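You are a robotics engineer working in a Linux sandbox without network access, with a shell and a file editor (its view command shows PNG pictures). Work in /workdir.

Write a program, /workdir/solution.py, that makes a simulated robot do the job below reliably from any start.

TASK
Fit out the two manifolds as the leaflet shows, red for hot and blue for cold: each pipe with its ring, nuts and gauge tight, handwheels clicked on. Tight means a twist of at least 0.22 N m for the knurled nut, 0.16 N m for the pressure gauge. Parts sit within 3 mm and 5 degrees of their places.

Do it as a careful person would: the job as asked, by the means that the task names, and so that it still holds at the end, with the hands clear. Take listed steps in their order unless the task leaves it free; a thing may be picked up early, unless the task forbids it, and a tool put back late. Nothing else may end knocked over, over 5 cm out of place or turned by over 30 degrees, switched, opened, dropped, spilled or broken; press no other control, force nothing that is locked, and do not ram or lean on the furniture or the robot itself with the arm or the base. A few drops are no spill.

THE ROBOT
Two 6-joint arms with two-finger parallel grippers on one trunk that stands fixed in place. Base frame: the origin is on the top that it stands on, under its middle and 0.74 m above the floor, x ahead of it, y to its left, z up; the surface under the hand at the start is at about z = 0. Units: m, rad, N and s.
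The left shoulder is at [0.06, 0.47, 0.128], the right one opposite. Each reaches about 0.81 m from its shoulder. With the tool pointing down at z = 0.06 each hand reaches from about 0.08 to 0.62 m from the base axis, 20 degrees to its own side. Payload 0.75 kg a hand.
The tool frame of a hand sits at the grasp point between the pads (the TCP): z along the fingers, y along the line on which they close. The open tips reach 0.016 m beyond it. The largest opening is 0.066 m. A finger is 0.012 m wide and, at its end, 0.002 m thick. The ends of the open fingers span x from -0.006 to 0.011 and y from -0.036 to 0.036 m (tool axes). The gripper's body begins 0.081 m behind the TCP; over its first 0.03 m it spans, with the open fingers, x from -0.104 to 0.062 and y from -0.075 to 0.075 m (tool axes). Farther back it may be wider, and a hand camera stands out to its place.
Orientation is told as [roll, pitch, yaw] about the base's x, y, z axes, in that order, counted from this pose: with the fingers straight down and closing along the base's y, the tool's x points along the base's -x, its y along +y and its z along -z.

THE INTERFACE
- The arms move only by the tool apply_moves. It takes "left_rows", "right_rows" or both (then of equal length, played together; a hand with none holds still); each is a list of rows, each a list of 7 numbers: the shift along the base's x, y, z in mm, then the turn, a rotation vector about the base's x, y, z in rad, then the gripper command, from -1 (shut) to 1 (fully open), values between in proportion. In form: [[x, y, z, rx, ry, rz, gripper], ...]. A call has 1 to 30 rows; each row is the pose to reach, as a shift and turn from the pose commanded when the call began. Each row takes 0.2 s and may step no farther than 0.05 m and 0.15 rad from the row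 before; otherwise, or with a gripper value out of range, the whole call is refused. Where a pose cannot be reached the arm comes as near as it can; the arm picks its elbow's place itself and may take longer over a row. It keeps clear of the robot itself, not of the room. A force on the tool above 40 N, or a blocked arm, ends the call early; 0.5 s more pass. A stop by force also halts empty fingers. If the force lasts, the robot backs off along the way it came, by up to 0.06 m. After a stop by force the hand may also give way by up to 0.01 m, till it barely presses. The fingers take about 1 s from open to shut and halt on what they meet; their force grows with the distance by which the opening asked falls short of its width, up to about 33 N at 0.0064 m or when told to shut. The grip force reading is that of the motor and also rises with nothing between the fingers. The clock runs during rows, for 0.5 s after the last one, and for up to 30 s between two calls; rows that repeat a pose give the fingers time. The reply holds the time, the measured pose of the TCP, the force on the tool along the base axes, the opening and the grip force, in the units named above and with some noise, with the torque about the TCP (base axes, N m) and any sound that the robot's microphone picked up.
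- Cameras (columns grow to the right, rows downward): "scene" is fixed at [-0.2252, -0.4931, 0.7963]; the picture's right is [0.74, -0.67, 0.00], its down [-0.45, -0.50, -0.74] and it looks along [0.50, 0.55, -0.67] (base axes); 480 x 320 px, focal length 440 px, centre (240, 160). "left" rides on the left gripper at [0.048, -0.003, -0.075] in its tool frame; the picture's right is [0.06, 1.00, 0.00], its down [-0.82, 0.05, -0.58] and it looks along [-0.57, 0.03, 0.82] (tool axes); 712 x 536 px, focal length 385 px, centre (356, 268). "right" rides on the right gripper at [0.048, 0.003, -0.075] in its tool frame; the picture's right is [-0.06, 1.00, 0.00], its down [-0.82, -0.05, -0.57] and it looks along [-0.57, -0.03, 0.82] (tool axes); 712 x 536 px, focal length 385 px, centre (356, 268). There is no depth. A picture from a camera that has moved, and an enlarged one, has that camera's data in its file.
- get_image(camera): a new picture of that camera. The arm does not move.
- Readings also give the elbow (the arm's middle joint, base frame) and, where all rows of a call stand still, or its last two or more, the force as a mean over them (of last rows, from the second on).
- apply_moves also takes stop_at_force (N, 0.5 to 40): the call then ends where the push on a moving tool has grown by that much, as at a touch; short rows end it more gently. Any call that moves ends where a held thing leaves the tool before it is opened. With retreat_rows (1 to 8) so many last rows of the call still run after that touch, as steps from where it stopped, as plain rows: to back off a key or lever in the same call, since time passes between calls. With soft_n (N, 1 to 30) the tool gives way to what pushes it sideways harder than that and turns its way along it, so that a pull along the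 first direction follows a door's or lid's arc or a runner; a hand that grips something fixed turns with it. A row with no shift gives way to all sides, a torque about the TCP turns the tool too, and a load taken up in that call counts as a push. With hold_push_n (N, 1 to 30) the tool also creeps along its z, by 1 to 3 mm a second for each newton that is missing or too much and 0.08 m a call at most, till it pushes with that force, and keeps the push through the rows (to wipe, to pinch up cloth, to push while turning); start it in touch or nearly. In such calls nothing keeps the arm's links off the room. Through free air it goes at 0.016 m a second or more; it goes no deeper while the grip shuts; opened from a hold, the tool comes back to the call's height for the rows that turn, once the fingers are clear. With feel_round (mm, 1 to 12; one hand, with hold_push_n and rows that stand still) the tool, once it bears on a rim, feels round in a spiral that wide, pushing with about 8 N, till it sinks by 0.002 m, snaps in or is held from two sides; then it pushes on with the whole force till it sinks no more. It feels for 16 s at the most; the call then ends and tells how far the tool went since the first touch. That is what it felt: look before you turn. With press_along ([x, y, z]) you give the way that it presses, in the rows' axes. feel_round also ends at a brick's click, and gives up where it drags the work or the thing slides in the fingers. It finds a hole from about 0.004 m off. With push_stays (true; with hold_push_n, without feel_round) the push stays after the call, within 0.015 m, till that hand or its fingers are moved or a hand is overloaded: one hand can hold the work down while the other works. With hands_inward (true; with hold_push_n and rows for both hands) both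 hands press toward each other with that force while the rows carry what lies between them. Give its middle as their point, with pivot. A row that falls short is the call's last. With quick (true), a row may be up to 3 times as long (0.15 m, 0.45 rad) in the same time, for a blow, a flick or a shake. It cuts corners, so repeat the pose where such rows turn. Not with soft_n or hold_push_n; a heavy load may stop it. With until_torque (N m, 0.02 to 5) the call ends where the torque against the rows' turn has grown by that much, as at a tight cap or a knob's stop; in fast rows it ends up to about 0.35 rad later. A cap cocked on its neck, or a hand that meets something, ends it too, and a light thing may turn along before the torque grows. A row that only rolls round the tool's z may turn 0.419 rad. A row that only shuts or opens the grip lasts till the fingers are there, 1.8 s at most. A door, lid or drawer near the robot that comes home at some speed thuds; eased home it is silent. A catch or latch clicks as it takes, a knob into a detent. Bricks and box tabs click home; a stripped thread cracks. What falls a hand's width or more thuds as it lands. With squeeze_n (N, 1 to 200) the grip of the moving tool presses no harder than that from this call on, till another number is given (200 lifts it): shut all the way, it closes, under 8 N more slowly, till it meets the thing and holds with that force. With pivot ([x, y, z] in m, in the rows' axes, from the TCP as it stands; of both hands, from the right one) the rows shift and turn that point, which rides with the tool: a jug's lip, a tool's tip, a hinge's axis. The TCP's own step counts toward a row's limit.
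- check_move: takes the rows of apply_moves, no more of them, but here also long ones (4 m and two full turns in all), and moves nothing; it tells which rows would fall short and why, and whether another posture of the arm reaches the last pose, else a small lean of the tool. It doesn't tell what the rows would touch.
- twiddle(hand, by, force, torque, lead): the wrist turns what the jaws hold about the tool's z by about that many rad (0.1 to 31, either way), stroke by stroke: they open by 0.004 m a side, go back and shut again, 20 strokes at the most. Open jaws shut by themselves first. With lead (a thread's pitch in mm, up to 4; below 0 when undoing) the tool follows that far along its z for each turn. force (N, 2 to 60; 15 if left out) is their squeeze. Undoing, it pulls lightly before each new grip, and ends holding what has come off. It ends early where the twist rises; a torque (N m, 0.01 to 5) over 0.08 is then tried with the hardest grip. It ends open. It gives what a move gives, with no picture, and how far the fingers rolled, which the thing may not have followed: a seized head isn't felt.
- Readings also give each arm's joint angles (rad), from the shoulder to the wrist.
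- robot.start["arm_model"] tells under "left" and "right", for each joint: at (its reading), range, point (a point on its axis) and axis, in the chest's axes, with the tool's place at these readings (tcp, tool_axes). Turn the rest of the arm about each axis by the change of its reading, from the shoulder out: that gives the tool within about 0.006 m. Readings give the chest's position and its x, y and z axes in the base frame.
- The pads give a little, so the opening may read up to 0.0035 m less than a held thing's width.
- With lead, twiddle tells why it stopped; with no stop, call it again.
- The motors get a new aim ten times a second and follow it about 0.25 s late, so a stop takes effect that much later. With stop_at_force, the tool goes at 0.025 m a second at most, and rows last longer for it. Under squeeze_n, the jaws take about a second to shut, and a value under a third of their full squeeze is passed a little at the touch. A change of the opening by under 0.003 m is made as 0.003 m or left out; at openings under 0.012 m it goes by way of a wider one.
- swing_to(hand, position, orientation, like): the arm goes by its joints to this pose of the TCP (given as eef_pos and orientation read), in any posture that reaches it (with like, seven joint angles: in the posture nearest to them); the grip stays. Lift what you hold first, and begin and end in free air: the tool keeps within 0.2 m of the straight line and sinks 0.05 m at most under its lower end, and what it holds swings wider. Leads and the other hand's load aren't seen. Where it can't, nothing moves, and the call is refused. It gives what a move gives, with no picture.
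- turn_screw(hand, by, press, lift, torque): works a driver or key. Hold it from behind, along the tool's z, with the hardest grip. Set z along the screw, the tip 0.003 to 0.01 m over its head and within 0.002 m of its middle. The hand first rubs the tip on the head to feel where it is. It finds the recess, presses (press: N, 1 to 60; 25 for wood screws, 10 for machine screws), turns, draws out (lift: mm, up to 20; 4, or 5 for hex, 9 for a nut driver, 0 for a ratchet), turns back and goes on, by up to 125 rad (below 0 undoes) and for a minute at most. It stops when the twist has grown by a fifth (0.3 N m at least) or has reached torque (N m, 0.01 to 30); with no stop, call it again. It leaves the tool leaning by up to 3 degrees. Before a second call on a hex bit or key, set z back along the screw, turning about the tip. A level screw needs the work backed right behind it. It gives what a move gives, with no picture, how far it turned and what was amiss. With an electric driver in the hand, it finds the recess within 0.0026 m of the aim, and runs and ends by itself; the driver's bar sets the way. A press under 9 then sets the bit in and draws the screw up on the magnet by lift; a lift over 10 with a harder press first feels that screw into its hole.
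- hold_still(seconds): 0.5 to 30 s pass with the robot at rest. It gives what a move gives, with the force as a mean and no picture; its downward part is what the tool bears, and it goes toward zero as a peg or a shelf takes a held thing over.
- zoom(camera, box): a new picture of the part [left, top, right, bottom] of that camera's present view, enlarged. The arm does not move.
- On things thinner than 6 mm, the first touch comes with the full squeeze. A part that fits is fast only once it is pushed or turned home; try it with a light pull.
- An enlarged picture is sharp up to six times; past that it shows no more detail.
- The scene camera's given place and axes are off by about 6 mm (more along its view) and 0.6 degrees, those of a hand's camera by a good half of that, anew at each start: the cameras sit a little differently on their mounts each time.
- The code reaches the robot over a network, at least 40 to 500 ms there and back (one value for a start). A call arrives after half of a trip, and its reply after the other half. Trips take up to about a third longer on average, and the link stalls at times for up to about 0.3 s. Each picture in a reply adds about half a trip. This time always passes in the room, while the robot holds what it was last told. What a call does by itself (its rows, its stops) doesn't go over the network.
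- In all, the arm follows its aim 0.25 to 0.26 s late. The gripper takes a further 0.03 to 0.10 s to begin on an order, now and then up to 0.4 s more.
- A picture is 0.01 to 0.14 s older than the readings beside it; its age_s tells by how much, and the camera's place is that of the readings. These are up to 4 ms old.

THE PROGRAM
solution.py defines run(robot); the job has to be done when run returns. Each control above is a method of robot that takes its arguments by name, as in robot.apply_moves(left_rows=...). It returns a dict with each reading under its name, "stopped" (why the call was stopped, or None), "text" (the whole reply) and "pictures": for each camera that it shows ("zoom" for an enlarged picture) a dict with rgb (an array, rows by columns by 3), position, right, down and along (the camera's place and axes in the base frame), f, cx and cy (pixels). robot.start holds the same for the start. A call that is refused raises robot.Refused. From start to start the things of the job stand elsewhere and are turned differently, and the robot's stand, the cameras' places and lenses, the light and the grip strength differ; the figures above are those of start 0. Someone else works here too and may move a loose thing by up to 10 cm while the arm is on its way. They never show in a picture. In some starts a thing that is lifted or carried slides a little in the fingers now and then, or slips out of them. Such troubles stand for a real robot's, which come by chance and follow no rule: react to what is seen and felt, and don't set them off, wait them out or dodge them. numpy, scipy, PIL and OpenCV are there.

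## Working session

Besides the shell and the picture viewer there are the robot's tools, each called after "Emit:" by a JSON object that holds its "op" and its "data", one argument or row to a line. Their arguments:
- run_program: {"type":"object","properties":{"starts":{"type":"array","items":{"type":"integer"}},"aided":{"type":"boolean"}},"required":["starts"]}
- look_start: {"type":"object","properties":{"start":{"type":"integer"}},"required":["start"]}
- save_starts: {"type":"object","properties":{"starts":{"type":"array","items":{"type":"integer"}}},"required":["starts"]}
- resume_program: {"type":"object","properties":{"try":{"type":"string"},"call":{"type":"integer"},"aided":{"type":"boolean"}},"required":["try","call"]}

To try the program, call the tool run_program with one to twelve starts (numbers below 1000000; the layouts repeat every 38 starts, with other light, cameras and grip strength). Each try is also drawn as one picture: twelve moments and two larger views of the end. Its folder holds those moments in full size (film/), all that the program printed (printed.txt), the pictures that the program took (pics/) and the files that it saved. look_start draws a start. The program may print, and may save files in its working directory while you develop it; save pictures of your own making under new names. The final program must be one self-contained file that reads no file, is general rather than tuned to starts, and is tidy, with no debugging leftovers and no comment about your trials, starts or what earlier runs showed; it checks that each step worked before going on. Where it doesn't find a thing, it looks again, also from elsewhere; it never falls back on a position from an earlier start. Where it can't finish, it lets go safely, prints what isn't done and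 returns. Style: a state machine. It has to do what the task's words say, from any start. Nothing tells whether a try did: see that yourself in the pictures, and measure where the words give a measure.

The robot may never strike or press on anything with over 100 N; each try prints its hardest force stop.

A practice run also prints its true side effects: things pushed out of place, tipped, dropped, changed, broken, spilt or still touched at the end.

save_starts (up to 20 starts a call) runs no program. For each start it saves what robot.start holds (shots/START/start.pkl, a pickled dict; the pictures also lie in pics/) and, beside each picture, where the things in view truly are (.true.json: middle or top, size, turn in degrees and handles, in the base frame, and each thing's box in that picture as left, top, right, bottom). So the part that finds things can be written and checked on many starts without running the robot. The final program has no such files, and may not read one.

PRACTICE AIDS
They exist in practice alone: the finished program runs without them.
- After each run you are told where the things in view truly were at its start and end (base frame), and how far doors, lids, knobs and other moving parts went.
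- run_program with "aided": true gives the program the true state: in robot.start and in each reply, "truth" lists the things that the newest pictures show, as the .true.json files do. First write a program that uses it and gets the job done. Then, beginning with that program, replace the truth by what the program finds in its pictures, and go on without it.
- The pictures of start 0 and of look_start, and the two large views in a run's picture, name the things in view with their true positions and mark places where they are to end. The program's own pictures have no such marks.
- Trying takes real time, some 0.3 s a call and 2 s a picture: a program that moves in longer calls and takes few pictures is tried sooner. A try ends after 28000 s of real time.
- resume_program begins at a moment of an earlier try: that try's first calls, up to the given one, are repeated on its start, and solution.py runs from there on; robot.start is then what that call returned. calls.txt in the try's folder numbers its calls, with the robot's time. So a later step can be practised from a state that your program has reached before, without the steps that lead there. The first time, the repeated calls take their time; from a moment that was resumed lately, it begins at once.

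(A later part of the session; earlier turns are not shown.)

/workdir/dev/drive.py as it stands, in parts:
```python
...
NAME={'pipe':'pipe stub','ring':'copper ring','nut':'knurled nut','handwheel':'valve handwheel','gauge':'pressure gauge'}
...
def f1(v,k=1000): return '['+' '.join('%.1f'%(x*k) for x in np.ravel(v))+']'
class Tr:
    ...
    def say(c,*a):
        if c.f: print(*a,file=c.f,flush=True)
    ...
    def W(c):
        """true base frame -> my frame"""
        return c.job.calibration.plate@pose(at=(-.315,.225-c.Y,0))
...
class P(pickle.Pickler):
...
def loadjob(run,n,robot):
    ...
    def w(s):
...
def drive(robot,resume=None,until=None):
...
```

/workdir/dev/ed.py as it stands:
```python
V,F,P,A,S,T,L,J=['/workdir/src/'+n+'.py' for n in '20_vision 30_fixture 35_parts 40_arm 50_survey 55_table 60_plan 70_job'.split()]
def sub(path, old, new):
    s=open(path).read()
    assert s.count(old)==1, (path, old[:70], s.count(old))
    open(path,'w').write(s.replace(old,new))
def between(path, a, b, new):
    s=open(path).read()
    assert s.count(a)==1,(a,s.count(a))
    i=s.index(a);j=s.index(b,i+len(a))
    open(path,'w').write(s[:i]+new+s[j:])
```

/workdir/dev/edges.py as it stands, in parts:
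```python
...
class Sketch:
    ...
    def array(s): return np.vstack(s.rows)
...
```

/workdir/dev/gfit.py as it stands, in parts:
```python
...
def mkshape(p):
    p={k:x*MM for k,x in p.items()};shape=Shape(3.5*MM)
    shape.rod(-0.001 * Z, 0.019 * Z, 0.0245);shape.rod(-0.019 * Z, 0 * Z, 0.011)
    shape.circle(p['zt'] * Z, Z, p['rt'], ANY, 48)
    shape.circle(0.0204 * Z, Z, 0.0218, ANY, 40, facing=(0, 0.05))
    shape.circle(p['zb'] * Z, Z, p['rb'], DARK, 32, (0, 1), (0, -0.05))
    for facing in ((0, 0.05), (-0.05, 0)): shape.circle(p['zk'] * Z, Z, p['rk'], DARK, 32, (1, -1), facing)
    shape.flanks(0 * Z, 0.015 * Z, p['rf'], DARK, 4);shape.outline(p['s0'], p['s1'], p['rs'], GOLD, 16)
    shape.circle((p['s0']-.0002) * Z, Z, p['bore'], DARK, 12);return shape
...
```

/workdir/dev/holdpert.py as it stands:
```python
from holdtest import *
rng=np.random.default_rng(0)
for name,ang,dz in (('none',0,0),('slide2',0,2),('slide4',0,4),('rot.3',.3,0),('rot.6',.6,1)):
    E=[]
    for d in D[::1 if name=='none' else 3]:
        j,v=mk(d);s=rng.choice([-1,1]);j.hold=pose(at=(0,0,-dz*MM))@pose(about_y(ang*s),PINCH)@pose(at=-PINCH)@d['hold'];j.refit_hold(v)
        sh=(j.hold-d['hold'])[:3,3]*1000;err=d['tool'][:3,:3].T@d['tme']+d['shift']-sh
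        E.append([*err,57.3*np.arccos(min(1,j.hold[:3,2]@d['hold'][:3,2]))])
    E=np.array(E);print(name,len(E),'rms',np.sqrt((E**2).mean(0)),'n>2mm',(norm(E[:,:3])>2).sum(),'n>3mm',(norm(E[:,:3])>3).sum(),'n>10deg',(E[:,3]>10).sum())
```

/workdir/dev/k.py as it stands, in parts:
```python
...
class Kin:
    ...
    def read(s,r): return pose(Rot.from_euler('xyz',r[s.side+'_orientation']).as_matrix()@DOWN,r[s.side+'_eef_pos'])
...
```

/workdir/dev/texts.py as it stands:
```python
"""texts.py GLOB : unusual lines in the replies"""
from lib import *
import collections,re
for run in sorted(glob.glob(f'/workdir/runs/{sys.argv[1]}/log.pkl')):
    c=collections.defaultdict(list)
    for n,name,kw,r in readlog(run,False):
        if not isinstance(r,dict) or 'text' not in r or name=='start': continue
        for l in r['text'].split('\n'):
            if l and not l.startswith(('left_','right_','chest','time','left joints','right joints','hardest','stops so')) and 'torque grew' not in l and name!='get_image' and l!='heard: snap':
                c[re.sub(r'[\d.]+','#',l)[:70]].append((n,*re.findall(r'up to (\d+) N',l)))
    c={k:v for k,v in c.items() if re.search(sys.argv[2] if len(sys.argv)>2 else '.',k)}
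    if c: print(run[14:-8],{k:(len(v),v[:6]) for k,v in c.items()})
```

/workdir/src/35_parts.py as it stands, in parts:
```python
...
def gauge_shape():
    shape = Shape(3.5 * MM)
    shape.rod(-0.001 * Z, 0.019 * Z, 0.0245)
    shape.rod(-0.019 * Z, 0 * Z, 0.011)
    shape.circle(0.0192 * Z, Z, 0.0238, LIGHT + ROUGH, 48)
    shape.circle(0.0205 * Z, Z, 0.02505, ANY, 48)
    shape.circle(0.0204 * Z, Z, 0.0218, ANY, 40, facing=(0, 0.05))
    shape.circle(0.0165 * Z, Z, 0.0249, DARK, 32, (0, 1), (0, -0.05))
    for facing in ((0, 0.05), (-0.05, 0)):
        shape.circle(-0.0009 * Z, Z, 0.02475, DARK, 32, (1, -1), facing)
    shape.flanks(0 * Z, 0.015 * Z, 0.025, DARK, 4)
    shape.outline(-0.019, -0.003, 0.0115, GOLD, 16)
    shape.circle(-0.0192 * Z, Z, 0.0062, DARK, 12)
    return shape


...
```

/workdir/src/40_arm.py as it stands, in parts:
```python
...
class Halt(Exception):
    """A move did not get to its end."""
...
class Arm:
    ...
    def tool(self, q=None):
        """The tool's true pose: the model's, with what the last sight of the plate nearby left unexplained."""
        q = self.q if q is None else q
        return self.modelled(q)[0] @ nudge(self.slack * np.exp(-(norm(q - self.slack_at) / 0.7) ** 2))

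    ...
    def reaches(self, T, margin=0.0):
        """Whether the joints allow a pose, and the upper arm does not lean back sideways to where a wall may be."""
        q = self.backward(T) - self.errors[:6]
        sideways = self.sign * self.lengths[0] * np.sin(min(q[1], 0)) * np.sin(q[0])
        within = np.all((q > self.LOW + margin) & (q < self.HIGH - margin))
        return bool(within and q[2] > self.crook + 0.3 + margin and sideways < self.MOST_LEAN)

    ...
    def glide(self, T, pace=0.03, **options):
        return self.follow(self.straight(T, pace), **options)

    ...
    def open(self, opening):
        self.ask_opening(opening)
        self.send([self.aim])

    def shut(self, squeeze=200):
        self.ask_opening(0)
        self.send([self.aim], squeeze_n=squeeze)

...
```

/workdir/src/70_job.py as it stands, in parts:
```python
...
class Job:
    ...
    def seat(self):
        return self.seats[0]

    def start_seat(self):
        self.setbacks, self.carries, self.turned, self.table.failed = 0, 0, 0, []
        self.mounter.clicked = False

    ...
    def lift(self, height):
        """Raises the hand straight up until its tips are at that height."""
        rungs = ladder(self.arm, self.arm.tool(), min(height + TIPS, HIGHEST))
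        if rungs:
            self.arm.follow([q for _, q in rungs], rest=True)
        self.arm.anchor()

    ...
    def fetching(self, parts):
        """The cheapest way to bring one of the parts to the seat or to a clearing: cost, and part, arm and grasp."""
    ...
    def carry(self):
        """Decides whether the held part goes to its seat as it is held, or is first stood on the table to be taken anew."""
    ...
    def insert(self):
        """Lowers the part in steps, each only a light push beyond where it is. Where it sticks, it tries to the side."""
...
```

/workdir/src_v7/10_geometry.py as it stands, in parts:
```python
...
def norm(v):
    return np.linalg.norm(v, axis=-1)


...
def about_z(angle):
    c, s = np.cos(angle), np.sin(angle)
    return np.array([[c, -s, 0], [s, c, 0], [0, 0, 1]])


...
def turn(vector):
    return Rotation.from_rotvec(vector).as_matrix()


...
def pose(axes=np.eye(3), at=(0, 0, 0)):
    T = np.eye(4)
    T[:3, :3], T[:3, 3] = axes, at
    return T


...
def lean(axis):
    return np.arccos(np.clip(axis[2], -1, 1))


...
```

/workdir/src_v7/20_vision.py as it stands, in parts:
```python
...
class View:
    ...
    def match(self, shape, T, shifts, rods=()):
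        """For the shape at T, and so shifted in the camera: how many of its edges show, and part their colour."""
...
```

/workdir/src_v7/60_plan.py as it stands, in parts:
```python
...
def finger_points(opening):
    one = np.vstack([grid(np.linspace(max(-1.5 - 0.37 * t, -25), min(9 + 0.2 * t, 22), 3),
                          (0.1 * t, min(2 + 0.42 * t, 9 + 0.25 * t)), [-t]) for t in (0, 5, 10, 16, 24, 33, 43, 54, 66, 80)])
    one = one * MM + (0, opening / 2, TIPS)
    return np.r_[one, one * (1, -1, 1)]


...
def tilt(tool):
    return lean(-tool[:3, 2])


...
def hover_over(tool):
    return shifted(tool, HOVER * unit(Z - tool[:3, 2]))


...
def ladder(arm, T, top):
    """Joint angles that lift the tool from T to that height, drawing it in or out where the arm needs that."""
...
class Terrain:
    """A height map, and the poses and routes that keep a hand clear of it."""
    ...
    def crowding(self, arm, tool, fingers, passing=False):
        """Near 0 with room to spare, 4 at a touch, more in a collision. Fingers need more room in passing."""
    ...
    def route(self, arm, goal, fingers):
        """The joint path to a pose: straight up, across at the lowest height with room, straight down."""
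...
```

```bash
cd /workdir/dev; sed -i 's/^p=dict.*/p=dict(zb=15.5,rb=23.8,zk=-1.5,rk=23.8,s0=-19,s1=-3,rs=11.5,bore=6.2,zt=20.5,rt=25.05,rf=23.8)/; s/shape.rod(-0.001 \* Z, 0.019 \* Z, 0.0245)/shape.rod(-0.001 * Z, 0.019 * Z, 0.0238);shape.rod(0.0155 * Z, 0.02 * Z, 0.025)/' gfit.py; python gfit.py
```

```text
[0.83 0.57 0.6  0.6  0.79 0.87 0.69 0.64 0.72 0.95 0.6  0.8 ] [0, 180, 180, 180, 0, 0, 180, 91, 91, 0, 91, 53]
{'zb': 16.45, 'rb': 23.8, 'zk': -2.45, 'rk': 22.6, 's0': -18.75, 's1': -2.4, 'rs': 11.5, 'bore': 7.4, 'zt': 20.5, 'rt': 25.05, 'rf': 22.6} [0.97 0.74 0.75 0.79 0.79 0.99 0.7  0.71 0.86 0.95 0.81 0.94]
{'zb': 16.45, 'rb': 23.8, 'zk': -3.05, 'rk': 22.6, 's0': -18.15, 's1': -2.4, 'rs': 11.5, 'bore': 7.4, 'zt': 20.5, 'rt': 25.05, 'rf': 22.6} [0.97 0.84 0.86 0.87 0.76 0.99 0.65 0.79 0.85 0.95 0.87 0.94]
{'zb': 16.45, 'rb': 23.8, 'zk': -3.05, 'rk': 22.6, 's0': -18.4, 's1': -2.4, 'rs': 11.5, 'bore': 7.4, 'zt': 20.5, 'rt': 25.05, 'rf': 22.6} [0.97 0.82 0.86 0.89 0.76 0.99 0.68 0.77 0.88 0.95 0.91 0.94]
```

```bash
cd /workdir/dev; python - <<'E'
from ed import *
sub(P,"0.0238, LIGHT + ROUGH, 48)","0.0238, LIGHT + ROUGH, 48, facing=(0, 0.3))")
E
python closeeval.py gauge
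cat >> drops.py <<'E'
def tumble(robot,seed,kind,until=1300):
    """drops a part of that kind again and again on its way up, and lets the job recover each time"""
    rng=np.random.default_rng(seed);T=dict(n=0,t=None,res=[])
    def truth(s): return [(f1(carry(Tr.W(),t['centre'])),t['tilt']) for t in s.robot.truth if t['name']==NAME[kind.name.split()[-1]]]
    def aim(s):
        a=s.arm;now=s.robot.last['time']
        if T['t']: Tr.say(f"   RECOVERED in {now-T['t']:.0f} s");T['res'].append(f"{T['tilt']}:{now-T['t']:.0f}")
        T['t']=None
        if now>until: s.seats=[];a.open(kind.opening);s.hold=None;return s.finish
        s.start_seat();s.lift(rng.uniform(.07,.16));w=a.tool()
        for _ in range(20):
            az=rng.uniform(0,7);g=pose(turn(rng.uniform(.0 if kind is GAUGE else .3,.5 if kind is GAUGE else 1)*about_z(az)@X)@w[:3,:3],w[:3,3])
            if a.reaches(g,.05) and Terrain(s.table).crowding(a,g,finger_points(.05),True)<1: a.glide(g);break
        a.open(min(kind.width+.01,.066));a.shut();T['t']=s.robot.last['time'];T['n']+=1;T['told']=False;T['at']=a.tool()[:3,3]
        Tr.say(f"   FORCED DROP {s.robot.n} {f1(a.tool()[:3,3])}");raise Halt('forced')
    aim.__name__='aim';Job.aim=aim
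    _search=Job.search
    def search(s):
        if s.seats[0].kind is not kind: s.seats.sort(key=lambda seat:seat.kind is not kind)
        nxt=_search(s)
        if T['t'] and not T['told']:
            T['told']=True;Tr.say('   TRUTH',truth(s));ts=[t for t in s.robot.truth if t['name']==NAME[kind.name]]
            T['tilt']=min(ts,key=lambda t:norm(carry(Tr.W(),t['centre'])-T['at']))['tilt'] if ts else '?'
        return nxt
    search.__name__='search';Job.search=search
    def skip(s): T['res'].append(f"{T.get('tilt')}:FAIL@{s.robot.n}");Tr.say('   FAILED',truth(s));s.seats=[];return s.finish
    skip.__name__='skip';Job.skip=skip
    class Quiet(list):
        def append(s,x): pass
    Tr.events=Quiet();drive(robot);print(' '.join(T['res']))
E
cat > ../solution.py <<'E'
import sys,os;sys.path.insert(0,'/workdir/dev')
def run(robot):
    n=int(os.getcwd().split('start')[-1])
    if 200<=n<300:
        import drops;drops.tumble(robot,n,drops.NUT if n%3==0 else drops.GAUGE)
    else:
        from drive import drive;drive(robot)
E
cat > lean.py <<'E'
"""ring grasps near the shoulder, planned with the present code: lean of the upper arm along the way"""
from drive import *
import re
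class R: n=0;last={'time':0}
Tr.robot=R;os.environ['S']='choose'
for run in sorted(sum((glob.glob(f'/workdir/runs/{g}') for g in sys.argv[1:]),[])):
    L=open(run+'/trace.txt').read().split('\n')
    for l,m in zip(L,L[1:]):
        k=re.match(r'   left \[(.*?)\] tilt (\S+)',m)
        if 'CHOOSE' in l and k and norm(np.array(k[1].split(),float)[:2]-(60,470))<215:
            job,st=loadjob(os.path.basename(run),int(l.split()[0]),R);job.use=lambda a:setattr(job,'arm',a)
            parts=[p for p in job.table.loose if p.kind is job.seat.kind and norm(p.at*1000-np.array(k[1].split(),float))<1];cost,plan=job.fetching(parts)
            if plan is None: print(run[14:],k[1],'NO PLAN');continue
            part,a,g=plan;path=Terrain(job.table).route(a,hover_over(g),finger_points(.037))
            qs=np.concatenate([np.linspace(x,y,10) for x,y in zip(path,path[1:])])
            print(run[14:],k[1],'tilt was',k[2],'now %.2f cost %.1f'%(tilt(g),cost),'lean %.0f'%(306*np.sin(np.minimum(qs[:,1],0))*np.sin(qs[:,0])).max(),'top %.0f'%(1000*ladder(a,g,HIGHEST)[-1][0]))
E
python lean.py '037_*' '033_*' '031_*' 2>&1 | tail -40
```

```text
0 14 good 14 scores [0.76 0.81 0.82 0.91]
180 4 good 4 scores [0.55 0.56 0.59 0.76]
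junk 2 good 0 scores [0.   0.02 0.05 0.1 ]
90 3 good 3 scores [0.66 0.71 0.77 0.88]
60 1 good 1 scores [0.75 0.75 0.75 0.75]
031_start0 215.4 367.9 4.5 tilt was 0.00 now 0.00 cost 0.6 lean 84 top 320
031_start0 98.6 285.2 4.5 tilt was 0.20 now 0.20 cost 0.7 lean 107 top 320
031_start14 122.6 291.9 4.5 tilt was 0.00 now 0.20 cost 0.6 lean 105 top 320
031_start27 263.7 467.3 44.0 tilt was 0.00 now 0.00 cost 0.3 lean 1 top 319
031_start27 137.7 321.2 4.5 tilt was 0.20 now 0.20 cost 0.5 lean 106 top 320
031_start27 149.6 603.1 4.5 tilt was 0.20 now 0.20 cost 0.6 lean 9 top 320
031_start29 201.1 471.4 4.5 tilt was 0.20 now 0.20 cost 1.1 lean 30 top 295
031_start3 239.7 423.6 4.5 tilt was 0.00 now 0.00 cost 0.3 lean 44 top 320
031_start32 139.7 366.3 4.5 tilt was 0.20 now 0.20 cost 4.0 lean 103 top 320
031_start33 173.2 320.5 4.5 tilt was 0.20 now 0.20 cost 0.6 lean 103 top 320
031_start5 259.8 465.5 44.0 tilt was 0.00 now 0.00 cost 0.3 lean 23 top 319
033_start1 184.3 329.0 4.5 tilt was 0.20 now 0.20 cost 1.2 lean 106 top 320
033_start17 198.1 331.0 4.5 tilt was 0.20 now 0.00 cost 0.7 lean 94 top 320
033_start18 94.5 321.1 4.5 tilt was 0.20 now 0.20 cost 0.7 lean 100 top 320
033_start19 130.5 323.4 4.5 tilt was 0.20 now 0.20 cost 0.7 lean 106 top 320
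033_start21 227.8 374.2 4.5 tilt was 0.00 now 0.00 cost 0.5 lean 82 top 320
033_start24 186.4 379.5 4.5 tilt was 0.00 now 0.00 cost 0.9 lean 104 top 320
033_start28 225.9 448.9 4.5 tilt was 0.00 now 0.00 cost 0.4 lean 38 top 320
033_start4 233.5 462.6 4.5 tilt was 0.00 now 0.00 cost 1.0 lean 33 top 320
033_start6 214.6 492.9 4.5 tilt was 0.20 now 0.20 cost 0.6 lean 0 top 320
033_start6 261.7 430.4 4.5 tilt was 0.20 now 0.20 cost 0.8 lean 40 top 320
033_start7 259.2 417.6 44.0 tilt was 0.00 now 0.00 cost 0.4 lean 32 top 319
037_start17 195.6 330.7 4.5 tilt was 0.00 now 0.00 cost 0.7 lean 105 top 320
037_start18 94.6 318.1 4.5 tilt was 0.20 now 0.20 cost 0.7 lean 102 top 320
037_start55 196.0 330.7 4.5 tilt was 0.00 now 0.00 cost 0.8 lean 104 top 320
037_start56 92.7 318.5 4.5 tilt was 0.20 now 0.20 cost 0.6 lean 102 top 320
037_start57 131.0 322.0 4.5 tilt was 0.20 now 0.20 cost 0.8 lean 107 top 320
037_start59 227.2 377.3 4.5 tilt was 0.00 now 0.00 cost 0.5 lean 82 top 320
037_start65 263.7 467.2 44.0 tilt was 0.00 now 0.00 cost 0.3 lean 2 top 319
037_start65 138.2 320.2 4.5 tilt was 0.00 now 0.20 cost 0.5 lean 105 top 320
037_start65 147.9 602.7 4.5 tilt was 0.00 now 0.00 cost 0.9 lean 11 top 320
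```

Emit:
{"op": "run_program", "data": {
  "starts": [200,201,202,203,204,205,206,207,208,209],
  "aided": true
}}

```text
start 200: the program ran to its end; ended at 1345 s after 360 calls; force stops 0; side effects: none; picture: runs/038_start200/film.png
truly, at the start (base frame, m): pipe stub middle [0.265, 0.365, 0.044], turned -90.0 degrees; copper ring middle [0.262, 0.321, 0.005], turned 8.0 degrees; pipe stub middle [0.385, 0.365, 0.044], turned -90.0 degrees; copper ring middle [0.469, 0.405, 0.005], turned -107.0 degrees; pipe stub middle [0.445, 0.365, 0.044], turned -90.0 degrees; copper ring middle [0.471, 0.247, 0.005], turned -68.0 degrees; pipe stub middle [0.325, 0.365, 0.044], turned -90.0 degrees; copper ring middle [0.394, 0.486, 0.005], turned 179.0 degrees; knurled nut middle [0.453, 0.168, 0.013], turned 27.0 degrees; knurled nut middle [0.232, -0.219, 0.013], turned 39.0 degrees; knurled nut middle [0.12, 0.051, 0.013], turned 123.0 degrees; knurled nut middle [0.396, -0.23, 0.013], turned -144.0 degrees; valve handwheel middle [0.315, -0.122, 0.01], turned -147.0 degrees; valve handwheel middle [0.49, 0.088, 0.01], turned -44.0 degrees; pressure gauge middle [0.395, -0.058, 0.019], turned 13.0 degrees; subpanel cover middle [0.403, -0.41, 0.016], turned -180.0 degrees
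truly, at the end (base frame, m): pipe stub middle [0.265, 0.365, 0.044], turned -90.0 degrees; copper ring middle [0.262, 0.321, 0.005], turned 8.0 degrees; pipe stub middle [0.385, 0.365, 0.044], turned -90.0 degrees; pipe stub middle [0.445, 0.365, 0.044], turned -90.0 degrees; copper ring middle [0.471, 0.247, 0.005], turned -68.0 degrees; pipe stub middle [0.325, 0.365, 0.044], turned -90.0 degrees; copper ring middle [0.394, 0.486, 0.005], turned 179.0 degrees; knurled nut middle [0.453, 0.168, 0.013], turned 27.0 degrees; knurled nut middle [0.232, -0.219, 0.013], turned 39.0 degrees; knurled nut middle [0.12, 0.051, 0.013], turned 123.0 degrees; knurled nut middle [0.396, -0.23, 0.013], turned -144.0 degrees; valve handwheel middle [0.315, -0.122, 0.01], turned -147.0 degrees; valve handwheel middle [0.49, 0.088, 0.01], turned -44.0 degrees; pressure gauge middle [0.163, 0.139, 0.02], turned -138.0 degrees; subpanel cover middle [0.403, -0.41, 0.016], turned -180.0 degrees; breaker schedule card middle [0.622, -0.355, 0.059], turned -90.0 degrees
t 1344.9 calls 360 left 0 undone 0 
53:90 180:391 180:145 180:196 180:262 180:118

start 201: the program ran to its end; ended at 1321 s after 417 calls; force stops 0; side effects: man nut2 was dropped, not set down; man nut3 was dropped, not set down; man nut4 was dropped, not set down; man nut1 was dropped, not set down; picture: runs/038_start201/film.png
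truly, at the start (base frame, m): pipe stub middle [0.265, 0.415, 0.044], turned -90.0 degrees; copper ring middle [0.136, 0.366, 0.005], turned 9.0 degrees; pipe stub middle [0.385, 0.415, 0.044], turned -90.0 degrees; pipe stub middle [0.445, 0.415, 0.044], turned -90.0 degrees; copper ring middle [0.149, 0.307, 0.005], turned 40.0 degrees; pipe stub middle [0.325, 0.415, 0.044], turned -90.0 degrees; copper ring middle [0.509, 0.469, 0.005], turned -28.0 degrees; knurled nut middle [0.479, 0.233, 0.013], turned -101.0 degrees; knurled nut middle [0.228, -0.089, 0.013], turned 24.0 degrees; knurled nut middle [0.402, -0.071, 0.013], turned 86.0 degrees; knurled nut middle [0.39, -0.194, 0.013], turned -142.0 degrees; valve handwheel middle [0.131, 0.137, 0.01], turned -162.0 degrees; valve handwheel middle [0.468, 0.138, 0.01], turned 156.0 degrees; pressure gauge middle [0.469, 0.003, 0.019], turned 87.0 degrees; subpanel cover middle [0.403, -0.36, 0.016], turned -180.0 degrees; cable entry middle [0.225, -0.24, 0.017], turned -90.0 degrees
truly, at the end (base frame, m): pipe stub middle [0.265, 0.415, 0.044], turned -90.0 degrees; copper ring middle [0.136, 0.366, 0.005], turned 9.0 degrees; pipe stub middle [0.385, 0.415, 0.044], turned -90.0 degrees; pipe stub middle [0.445, 0.415, 0.044], turned -90.0 degrees; copper ring middle [0.149, 0.307, 0.005], turned 40.0 degrees; pipe stub middle [0.325, 0.415, 0.044], turned -90.0 degrees; knurled nut middle [0.161, 0.216, 0.016], turned 16.0 degrees; knurled nut middle [0.342, -0.129, 0.017], turned -118.0 degrees; knurled nut middle [0.411, -0.109, 0.017], turned -130.0 degrees; knurled nut middle [0.122, 0.149, 0.013], turned 169.0 degrees; valve handwheel middle [0.104, 0.192, 0.01], turned -156.0 degrees; valve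 handwheel middle [0.468, 0.138, 0.01], turned 156.0 degrees; pressure gauge middle [0.469, 0.003, 0.019], turned 87.0 degrees; subpanel cover middle [0.403, -0.36, 0.016], turned -180.0 degrees; cable entry middle [0.225, -0.24, 0.017], turned -90.0 degrees; breaker schedule card middle [0.622, -0.305, 0.059], turned -90.0 degrees
t 1321.0 calls 417 left 0 undone 0 
90:73 180:59 0:21 0:21 180:82 0:39 90:FAIL@416

start 202: the program ran to its end; ended at 1177 s after 261 calls; force stops 0; side effects: man gauge on the floor; picture: runs/038_start202/film.png
truly, at the start (base frame, m): pipe stub middle [0.265, 0.365, 0.044], turned -90.0 degrees; pipe stub middle [0.385, 0.365, 0.044], turned -90.0 degrees; pipe stub middle [0.445, 0.365, 0.044], turned -90.0 degrees; copper ring middle [0.486, 0.297, 0.005], turned 65.0 degrees; pipe stub middle [0.325, 0.365, 0.044], turned -90.0 degrees; copper ring middle [0.464, 0.241, 0.005], turned 112.0 degrees; knurled nut middle [0.156, 0.143, 0.013], turned -12.0 degrees; knurled nut middle [0.137, -0.078, 0.013], turned -55.0 degrees; knurled nut middle [0.182, -0.003, 0.013], turned 92.0 degrees; knurled nut middle [0.437, 0.0, 0.013], turned -43.0 degrees; valve handwheel middle [0.39, -0.159, 0.01], turned -3.0 degrees; valve handwheel middle [0.477, 0.153, 0.01], turned 80.0 degrees; pressure gauge middle [0.262, -0.179, 0.019], turned 136.0 degrees; cable entry middle [0.225, -0.36, 0.017], turned -90.0 degrees; subpanel cover middle [0.403, -0.41, 0.016], turned -180.0 degrees; leaflet middle [0.64, 0.129, 0.133], turned -89.0 degrees
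truly, at the end (base frame, m): pipe stub middle [0.265, 0.365, 0.044], turned -90.0 degrees; pipe stub middle [0.385, 0.365, 0.044], turned -90.0 degrees; pipe stub middle [0.445, 0.365, 0.044], turned -90.0 degrees; pipe stub middle [0.325, 0.365, 0.044], turned -90.0 degrees; knurled nut middle [0.118, 0.206, 0.013], turned -2.0 degrees; knurled nut middle [0.137, -0.078, 0.013], turned -55.0 degrees; knurled nut middle [0.182, -0.003, 0.013], turned 92.0 degrees; knurled nut middle [0.437, 0.0, 0.013], turned -43.0 degrees; valve handwheel middle [0.39, -0.159, 0.01], turned -3.0 degrees; valve handwheel middle [0.477, 0.153, 0.01], turned 80.0 degrees; subpanel cover middle [0.403, -0.41, 0.016], turned -180.0 degrees; cable entry middle [0.225, -0.36, 0.017], turned -90.0 degrees; cable entry middle [0.225, -0.29, 0.017], turned -90.0 degrees; breaker schedule card middle [0.622, -0.355, 0.059], turned -90.0 degrees
t 1176.7 calls 261 left 0 undone 0 
53:75 180:209 53:44 180:220 91:FAIL@259

start 203: the program ran to its end; ended at 1762 s after 455 calls; force stops 0; side effects: man gauge was dropped, not set down; picture: runs/038_start203/film.png
truly, at the start (base frame, m): pipe stub middle [0.265, 0.365, 0.044], turned -90.0 degrees; copper ring middle [0.381, 0.419, 0.005], turned 32.0 degrees; pipe stub middle [0.385, 0.365, 0.044], turned -90.0 degrees; copper ring middle [0.511, 0.268, 0.005], turned 67.0 degrees; pipe stub middle [0.445, 0.365, 0.044], turned -90.0 degrees; pipe stub middle [0.325, 0.365, 0.044], turned -90.0 degrees; copper ring middle [0.515, 0.11, 0.005], turned 31.0 degrees; knurled nut middle [0.292, -0.079, 0.013], turned 161.0 degrees; knurled nut middle [0.455, -0.037, 0.013], turned 129.0 degrees; knurled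 nut middle [0.434, 0.248, 0.013], turned 154.0 degrees; knurled nut middle [0.157, -0.009, 0.013], turned -55.0 degrees; valve handwheel middle [0.349, -0.247, 0.01], turned 170.0 degrees; valve handwheel middle [0.377, -0.074, 0.01], turned 33.0 degrees; pressure gauge middle [0.498, 0.156, 0.019], turned 105.0 degrees; cable entry middle [0.225, -0.29, 0.017], turned -90.0 degrees; cable entry middle [0.225, -0.36, 0.017], turned -90.0 degrees
truly, at the end (base frame, m): pipe stub middle [0.265, 0.365, 0.044], turned -90.0 degrees; pipe stub middle [0.385, 0.365, 0.044], turned -90.0 degrees; copper ring middle [0.511, 0.268, 0.005], turned 67.0 degrees; pipe stub middle [0.445, 0.365, 0.044], turned -90.0 degrees; copper ring middle [0.191, 0.41, 0.005], turned 133.0 degrees; pipe stub middle [0.325, 0.365, 0.044], turned -90.0 degrees; copper ring middle [0.515, 0.11, 0.005], turned 31.0 degrees; knurled nut middle [0.292, -0.079, 0.013], turned 161.0 degrees; knurled nut middle [0.455, -0.037, 0.013], turned 129.0 degrees; knurled nut middle [0.434, 0.248, 0.013], turned 154.0 degrees; knurled nut middle [0.157, -0.009, 0.013], turned -55.0 degrees; valve handwheel middle [0.349, -0.247, 0.01], turned 170.0 degrees; valve handwheel middle [0.377, -0.074, 0.01], turned 33.0 degrees; pressure gauge middle [0.016, 0.145, 0.025], turned -108.0 degrees; subpanel cover middle [0.403, -0.41, 0.016], turned -180.0 degrees; neutral bar middle [0.225, -0.465, 0.012], turned 0.0 degrees
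t 1762.0 calls 455 left 0 undone 0 
180:135 53:39 91:143 180:145 91:99 53:53 180:164 180:223 53:35 53:40 91:FAIL@453

start 204: the program ran to its end; ended at 1089 s after 379 calls; force stops 0; side effects: none; picture: runs/038_start204/film.png
truly, at the start (base frame, m): pipe stub middle [0.265, 0.365, 0.044], turned -90.0 degrees; copper ring middle [0.193, 0.116, 0.005], turned -29.0 degrees; pipe stub middle [0.385, 0.365, 0.044], turned -90.0 degrees; copper ring middle [0.125, 0.294, 0.005], turned 104.0 degrees; pipe stub middle [0.445, 0.365, 0.044], turned -90.0 degrees; copper ring middle [0.453, 0.254, 0.005], turned -32.0 degrees; pipe stub middle [0.325, 0.365, 0.044], turned -90.0 degrees; copper ring middle [0.41, 0.485, 0.005], turned -162.0 degrees; knurled nut middle [0.247, -0.207, 0.013], turned -94.0 degrees; knurled nut middle [0.39, -0.175, 0.013], turned -152.0 degrees; knurled nut middle [0.418, -0.056, 0.013], turned 172.0 degrees; knurled nut middle [0.179, -0.086, 0.013], turned -169.0 degrees; valve handwheel middle [0.488, 0.023, 0.01], turned -61.0 degrees; valve handwheel middle [0.589, -0.144, 0.01], turned 17.0 degrees; pressure gauge middle [0.423, 0.153, 0.019], turned -152.0 degrees; subpanel cover middle [0.403, -0.41, 0.016], turned -180.0 degrees
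truly, at the end (base frame, m): pipe stub middle [0.265, 0.365, 0.044], turned -90.0 degrees; copper ring middle [0.193, 0.116, 0.005], turned -29.0 degrees; pipe stub middle [0.385, 0.365, 0.044], turned -90.0 degrees; copper ring middle [0.125, 0.294, 0.005], turned 104.0 degrees; pipe stub middle [0.445, 0.365, 0.044], turned -90.0 degrees; copper ring middle [0.453, 0.254, 0.005], turned -32.0 degrees; pipe stub middle [0.325, 0.365, 0.044], turned -90.0 degrees; copper ring middle [0.41, 0.485, 0.005], turned -162.0 degrees; knurled nut middle [0.317, 0.495, 0.016], turned 104.0 degrees; knurled nut middle [0.118, 0.037, 0.017], turned -40.0 degrees; knurled nut middle [0.457, -0.058, 0.017], turned 84.0 degrees; knurled nut middle [0.164, 0.186, 0.016], turned -75.0 degrees; valve handwheel middle [0.488, 0.023, 0.01], turned -61.0 degrees; valve handwheel middle [0.589, -0.144, 0.01], turned 17.0 degrees; pressure gauge middle [0.423, 0.153, 0.019], turned -152.0 degrees; subpanel cover middle [0.403, -0.41, 0.016], turned -180.0 degrees
t 1088.6 calls 379 left 0 undone 0 
180:33 90:70 0:25 0:21 90:27 0:79 90:FAIL@378

start 205: the program ran to its end; ended at 983 s after 202 calls; force stops 0; side effects: none; picture: runs/038_start205/film.png
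truly, at the start (base frame, m): pipe stub middle [0.265, 0.365, 0.044], turned -90.0 degrees; copper ring middle [0.268, 0.468, 0.005], turned -135.0 degrees; pipe stub middle [0.385, 0.365, 0.044], turned -90.0 degrees; copper ring middle [0.164, 0.218, 0.005], turned 167.0 degrees; pipe stub middle [0.445, 0.365, 0.044], turned -90.0 degrees; copper ring middle [0.092, 0.32, 0.005], turned 69.0 degrees; pipe stub middle [0.325, 0.365, 0.044], turned -90.0 degrees; copper ring middle [0.528, 0.298, 0.005], turned 45.0 degrees; knurled nut middle [0.321, -0.179, 0.013], turned 148.0 degrees; knurled nut middle [0.422, -0.257, 0.013], turned -81.0 degrees; knurled nut middle [0.514, 0.063, 0.013], turned 94.0 degrees; knurled nut middle [0.463, 0.202, 0.013], turned 72.0 degrees; valve handwheel middle [0.247, -0.179, 0.01], turned 103.0 degrees; valve handwheel middle [0.454, -0.02, 0.01], turned 87.0 degrees; pressure gauge middle [0.454, -0.174, 0.019], turned -16.0 degrees; subpanel cover middle [0.403, -0.41, 0.016], turned -180.0 degrees
truly, at the end (base frame, m): pipe stub middle [0.265, 0.365, 0.044], turned -90.0 degrees; copper ring middle [0.268, 0.468, 0.005], turned -135.0 degrees; pipe stub middle [0.385, 0.365, 0.044], turned -90.0 degrees; copper ring middle [0.164, 0.218, 0.005], turned 167.0 degrees; pipe stub middle [0.445, 0.365, 0.044], turned -90.0 degrees; copper ring middle [0.092, 0.32, 0.005], turned 69.0 degrees; pipe stub middle [0.325, 0.365, 0.044], turned -90.0 degrees; copper ring middle [0.528, 0.298, 0.005], turned 45.0 degrees; knurled nut middle [0.321, -0.179, 0.013], turned 148.0 degrees; knurled nut middle [0.422, -0.257, 0.013], turned -81.0 degrees; knurled nut middle [0.514, 0.063, 0.013], turned 94.0 degrees; knurled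 nut middle [0.463, 0.202, 0.013], turned 72.0 degrees; valve handwheel middle [0.247, -0.179, 0.01], turned 103.0 degrees; valve handwheel middle [0.454, -0.02, 0.01], turned 87.0 degrees; pressure gauge middle [0.04, -0.062, 0.025], turned -50.0 degrees; subpanel cover middle [0.403, -0.41, 0.016], turned -180.0 degrees
t 983.4 calls 202 left 0 undone 0 
91:FAIL@201

start 206: the program ran to its end; ended at 752 s after 152 calls; force stops 0; side effects: none; picture: runs/038_start206/film.png
truly, at the start (base frame, m): pipe stub middle [0.265, 0.365, 0.044], turned -90.0 degrees; copper ring middle [0.17, 0.209, 0.005], turned -41.0 degrees; pipe stub middle [0.385, 0.365, 0.044], turned -90.0 degrees; copper ring middle [0.558, 0.394, 0.005], turned 13.0 degrees; pipe stub middle [0.445, 0.365, 0.044], turned -90.0 degrees; copper ring middle [0.09, 0.281, 0.005], turned -152.0 degrees; pipe stub middle [0.325, 0.365, 0.044], turned -90.0 degrees; copper ring middle [0.631, 0.416, 0.005], turned -134.0 degrees; knurled nut middle [0.113, 0.034, 0.013], turned -31.0 degrees; knurled nut middle [0.14, -0.027, 0.013], turned 50.0 degrees; knurled nut middle [0.322, -0.112, 0.013], turned 18.0 degrees; knurled nut middle [0.574, -0.193, 0.013], turned -121.0 degrees; valve handwheel middle [0.48, 0.096, 0.01], turned 146.0 degrees; valve handwheel middle [0.477, -0.042, 0.01], turned 58.0 degrees; pressure gauge middle [0.398, -0.203, 0.019], turned 23.0 degrees; subpanel cover middle [0.403, -0.41, 0.016], turned -180.0 degrees
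truly, at the end (base frame, m): pipe stub middle [0.265, 0.365, 0.044], turned -90.0 degrees; copper ring middle [0.17, 0.209, 0.005], turned -41.0 degrees; pipe stub middle [0.385, 0.365, 0.044], turned -90.0 degrees; pipe stub middle [0.445, 0.365, 0.044], turned -90.0 degrees; copper ring middle [0.09, 0.281, 0.005], turned -152.0 degrees; pipe stub middle [0.325, 0.365, 0.044], turned -90.0 degrees; copper ring middle [0.631, 0.416, 0.005], turned -134.0 degrees; knurled nut middle [0.113, 0.034, 0.013], turned -31.0 degrees; knurled nut middle [0.14, -0.027, 0.013], turned 50.0 degrees; knurled nut middle [0.322, -0.112, 0.013], turned 18.0 degrees; knurled nut middle [0.574, -0.193, 0.013], turned -121.0 degrees; valve handwheel middle [0.48, 0.096, 0.01], turned 146.0 degrees; valve handwheel middle [0.477, -0.042, 0.01], turned 58.0 degrees; pressure gauge middle [0.024, 0.104, 0.019], turned 125.0 degrees; subpanel cover middle [0.403, -0.41, 0.016], turned -180.0 degrees; neutral bar middle [0.225, -0.465, 0.012], turned 0.0 degrees
t 751.6 calls 152 left 0 undone 0 
180:FAIL@151

start 207: the program ran to its end; ended at 1288 s after 461 calls; force stops 0; side effects: none; picture: runs/038_start207/film.png
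truly, at the start (base frame, m): pipe stub middle [0.265, 0.365, 0.044], turned -90.0 degrees; copper ring middle [0.496, 0.235, 0.005], turned -150.0 degrees; pipe stub middle [0.385, 0.365, 0.044], turned -90.0 degrees; copper ring middle [0.188, 0.332, 0.005], turned 73.0 degrees; pipe stub middle [0.445, 0.365, 0.044], turned -90.0 degrees; copper ring middle [0.51, 0.305, 0.005], turned -138.0 degrees; pipe stub middle [0.325, 0.365, 0.044], turned -90.0 degrees; copper ring middle [0.5, 0.171, 0.005], turned -110.0 degrees; knurled nut middle [0.426, -0.182, 0.013], turned -2.0 degrees; knurled nut middle [0.485, 0.115, 0.013], turned -173.0 degrees; knurled nut middle [0.144, 0.231, 0.013], turned 28.0 degrees; knurled nut middle [0.167, -0.013, 0.013], turned -95.0 degrees; valve handwheel middle [0.353, -0.205, 0.01], turned 163.0 degrees; valve handwheel middle [0.484, 0.052, 0.01], turned 117.0 degrees; pressure gauge middle [0.174, -0.114, 0.019], turned -94.0 degrees; subpanel cover middle [0.403, -0.41, 0.016], turned -180.0 degrees
truly, at the end (base frame, m): pipe stub middle [0.265, 0.365, 0.044], turned -90.0 degrees; copper ring middle [0.496, 0.235, 0.005], turned -150.0 degrees; pipe stub middle [0.385, 0.365, 0.044], turned -90.0 degrees; copper ring middle [0.188, 0.332, 0.005], turned 73.0 degrees; pipe stub middle [0.445, 0.365, 0.044], turned -90.0 degrees; copper ring middle [0.51, 0.305, 0.005], turned -138.0 degrees; pipe stub middle [0.325, 0.365, 0.044], turned -90.0 degrees; copper ring middle [0.5, 0.171, 0.005], turned -110.0 degrees; knurled nut middle [0.209, 0.169, 0.02], turned 107.0 degrees; knurled nut middle [0.529, 0.129, 0.013], turned 10.0 degrees; knurled nut middle [0.162, 0.141, 0.016], turned -149.0 degrees; knurled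 nut middle [0.19, -0.079, 0.013], turned 91.0 degrees; valve handwheel middle [0.353, -0.205, 0.01], turned 163.0 degrees; valve handwheel middle [0.484, 0.052, 0.01], turned 117.0 degrees; pressure gauge middle [0.173, -0.121, 0.019], turned -100.0 degrees; subpanel cover middle [0.403, -0.41, 0.016], turned -180.0 degrees
t 1288.3 calls 461 left 0 undone 0 
90:22 180:25 180:134 0:23 124:222 0:24 124:FAIL@460

start 208: the program ran to its end; ended at 1187 s after 275 calls; force stops 0; side effects: none; picture: runs/038_start208/film.png
truly, at the start (base frame, m): pipe stub middle [0.265, 0.365, 0.044], turned -90.0 degrees; copper ring middle [0.285, 0.561, 0.005], turned -132.0 degrees; pipe stub middle [0.385, 0.365, 0.044], turned -90.0 degrees; copper ring middle [0.084, 0.319, 0.005], turned 11.0 degrees; pipe stub middle [0.445, 0.365, 0.044], turned -90.0 degrees; copper ring middle [0.489, 0.312, 0.005], turned -128.0 degrees; pipe stub middle [0.325, 0.365, 0.044], turned -90.0 degrees; copper ring middle [0.35, 0.449, 0.005], turned -76.0 degrees; knurled nut middle [0.122, 0.041, 0.013], turned -78.0 degrees; knurled nut middle [0.497, -0.215, 0.013], turned -143.0 degrees; knurled nut middle [0.476, 0.218, 0.013], turned -117.0 degrees; knurled nut middle [0.099, -0.047, 0.013], turned -176.0 degrees; valve handwheel middle [0.223, -0.044, 0.01], turned 68.0 degrees; valve handwheel middle [0.185, 0.171, 0.01], turned -26.0 degrees; pressure gauge middle [0.292, -0.219, 0.019], turned 126.0 degrees; cable entry middle [0.225, -0.36, 0.017], turned -90.0 degrees
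truly, at the end (base frame, m): pipe stub middle [0.265, 0.365, 0.044], turned -90.0 degrees; copper ring middle [0.285, 0.561, 0.005], turned -132.0 degrees; pipe stub middle [0.385, 0.365, 0.044], turned -90.0 degrees; copper ring middle [0.084, 0.319, 0.005], turned 11.0 degrees; pipe stub middle [0.445, 0.365, 0.044], turned -90.0 degrees; copper ring middle [0.489, 0.312, 0.005], turned -128.0 degrees; pipe stub middle [0.325, 0.365, 0.044], turned -90.0 degrees; copper ring middle [0.35, 0.449, 0.005], turned -76.0 degrees; knurled nut middle [0.101, 0.136, 0.013], turned -137.0 degrees; knurled nut middle [0.497, -0.215, 0.013], turned -143.0 degrees; knurled nut middle [0.476, 0.218, 0.013], turned -117.0 degrees; knurled nut middle [0.099, -0.047, 0.013], turned -176.0 degrees; valve handwheel middle [0.223, -0.044, 0.01], turned 68.0 degrees; valve handwheel middle [0.198, 0.17, 0.01], turned -47.0 degrees; pressure gauge middle [0.193, 0.218, 0.027], turned -17.0 degrees; subpanel cover middle [0.403, -0.41, 0.016], turned -180.0 degrees
t 1187.3 calls 275 left 0 undone 0 
53:75 53:32 53:51 180:293 155:FAIL@274

start 209: the program ran to its end; ended at 1935 s after 487 calls; force stops 0; side effects: none; picture: runs/038_start209/film.png
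truly, at the start (base frame, m): pipe stub middle [0.265, 0.315, 0.044], turned -90.0 degrees; copper ring middle [0.124, 0.323, 0.005], turned 81.0 degrees; pipe stub middle [0.385, 0.315, 0.044], turned -90.0 degrees; copper ring middle [0.194, 0.294, 0.005], turned 40.0 degrees; pipe stub middle [0.445, 0.315, 0.044], turned -90.0 degrees; copper ring middle [0.471, 0.182, 0.005], turned -133.0 degrees; pipe stub middle [0.325, 0.315, 0.044], turned -90.0 degrees; copper ring middle [0.433, 0.39, 0.005], turned -107.0 degrees; knurled nut middle [0.177, -0.006, 0.013], turned 109.0 degrees; knurled nut middle [0.292, -0.134, 0.013], turned 9.0 degrees; knurled nut middle [0.496, -0.001, 0.013], turned -160.0 degrees; knurled nut middle [0.403, -0.096, 0.013], turned 168.0 degrees; valve handwheel middle [0.31, -0.207, 0.01], turned 72.0 degrees; valve handwheel middle [0.542, -0.234, 0.01], turned 23.0 degrees; pressure gauge middle [0.199, -0.13, 0.019], turned -105.0 degrees; subpanel cover middle [0.403, -0.46, 0.016], turned -180.0 degrees
truly, at the end (base frame, m): pipe stub middle [0.265, 0.315, 0.044], turned -90.0 degrees; copper ring middle [0.138, 0.326, 0.005], turned 62.0 degrees; pipe stub middle [0.385, 0.315, 0.044], turned -90.0 degrees; copper ring middle [0.194, 0.294, 0.005], turned 40.0 degrees; pipe stub middle [0.445, 0.315, 0.044], turned -90.0 degrees; copper ring middle [0.471, 0.182, 0.005], turned -133.0 degrees; pipe stub middle [0.325, 0.315, 0.044], turned -90.0 degrees; knurled nut middle [0.177, -0.006, 0.013], turned 109.0 degrees; knurled nut middle [0.292, -0.134, 0.013], turned 9.0 degrees; knurled nut middle [0.496, -0.001, 0.013], turned -160.0 degrees; knurled nut middle [0.403, -0.096, 0.013], turned 168.0 degrees; valve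 handwheel middle [0.149, 0.075, 0.01], turned 18.0 degrees; valve handwheel middle [0.542, -0.234, 0.01], turned 23.0 degrees; pressure gauge middle [0.135, 0.357, 0.025], turned 59.0 degrees; cable entry middle [0.225, -0.41, 0.017], turned -90.0 degrees; subpanel cover middle [0.403, -0.46, 0.016], turned -180.0 degrees
t 1934.5 calls 487 left 0 undone 0 
53:42 53:182 53:221 180:135 53:35 180:139 53:38 53:47 91:FAIL@486
```

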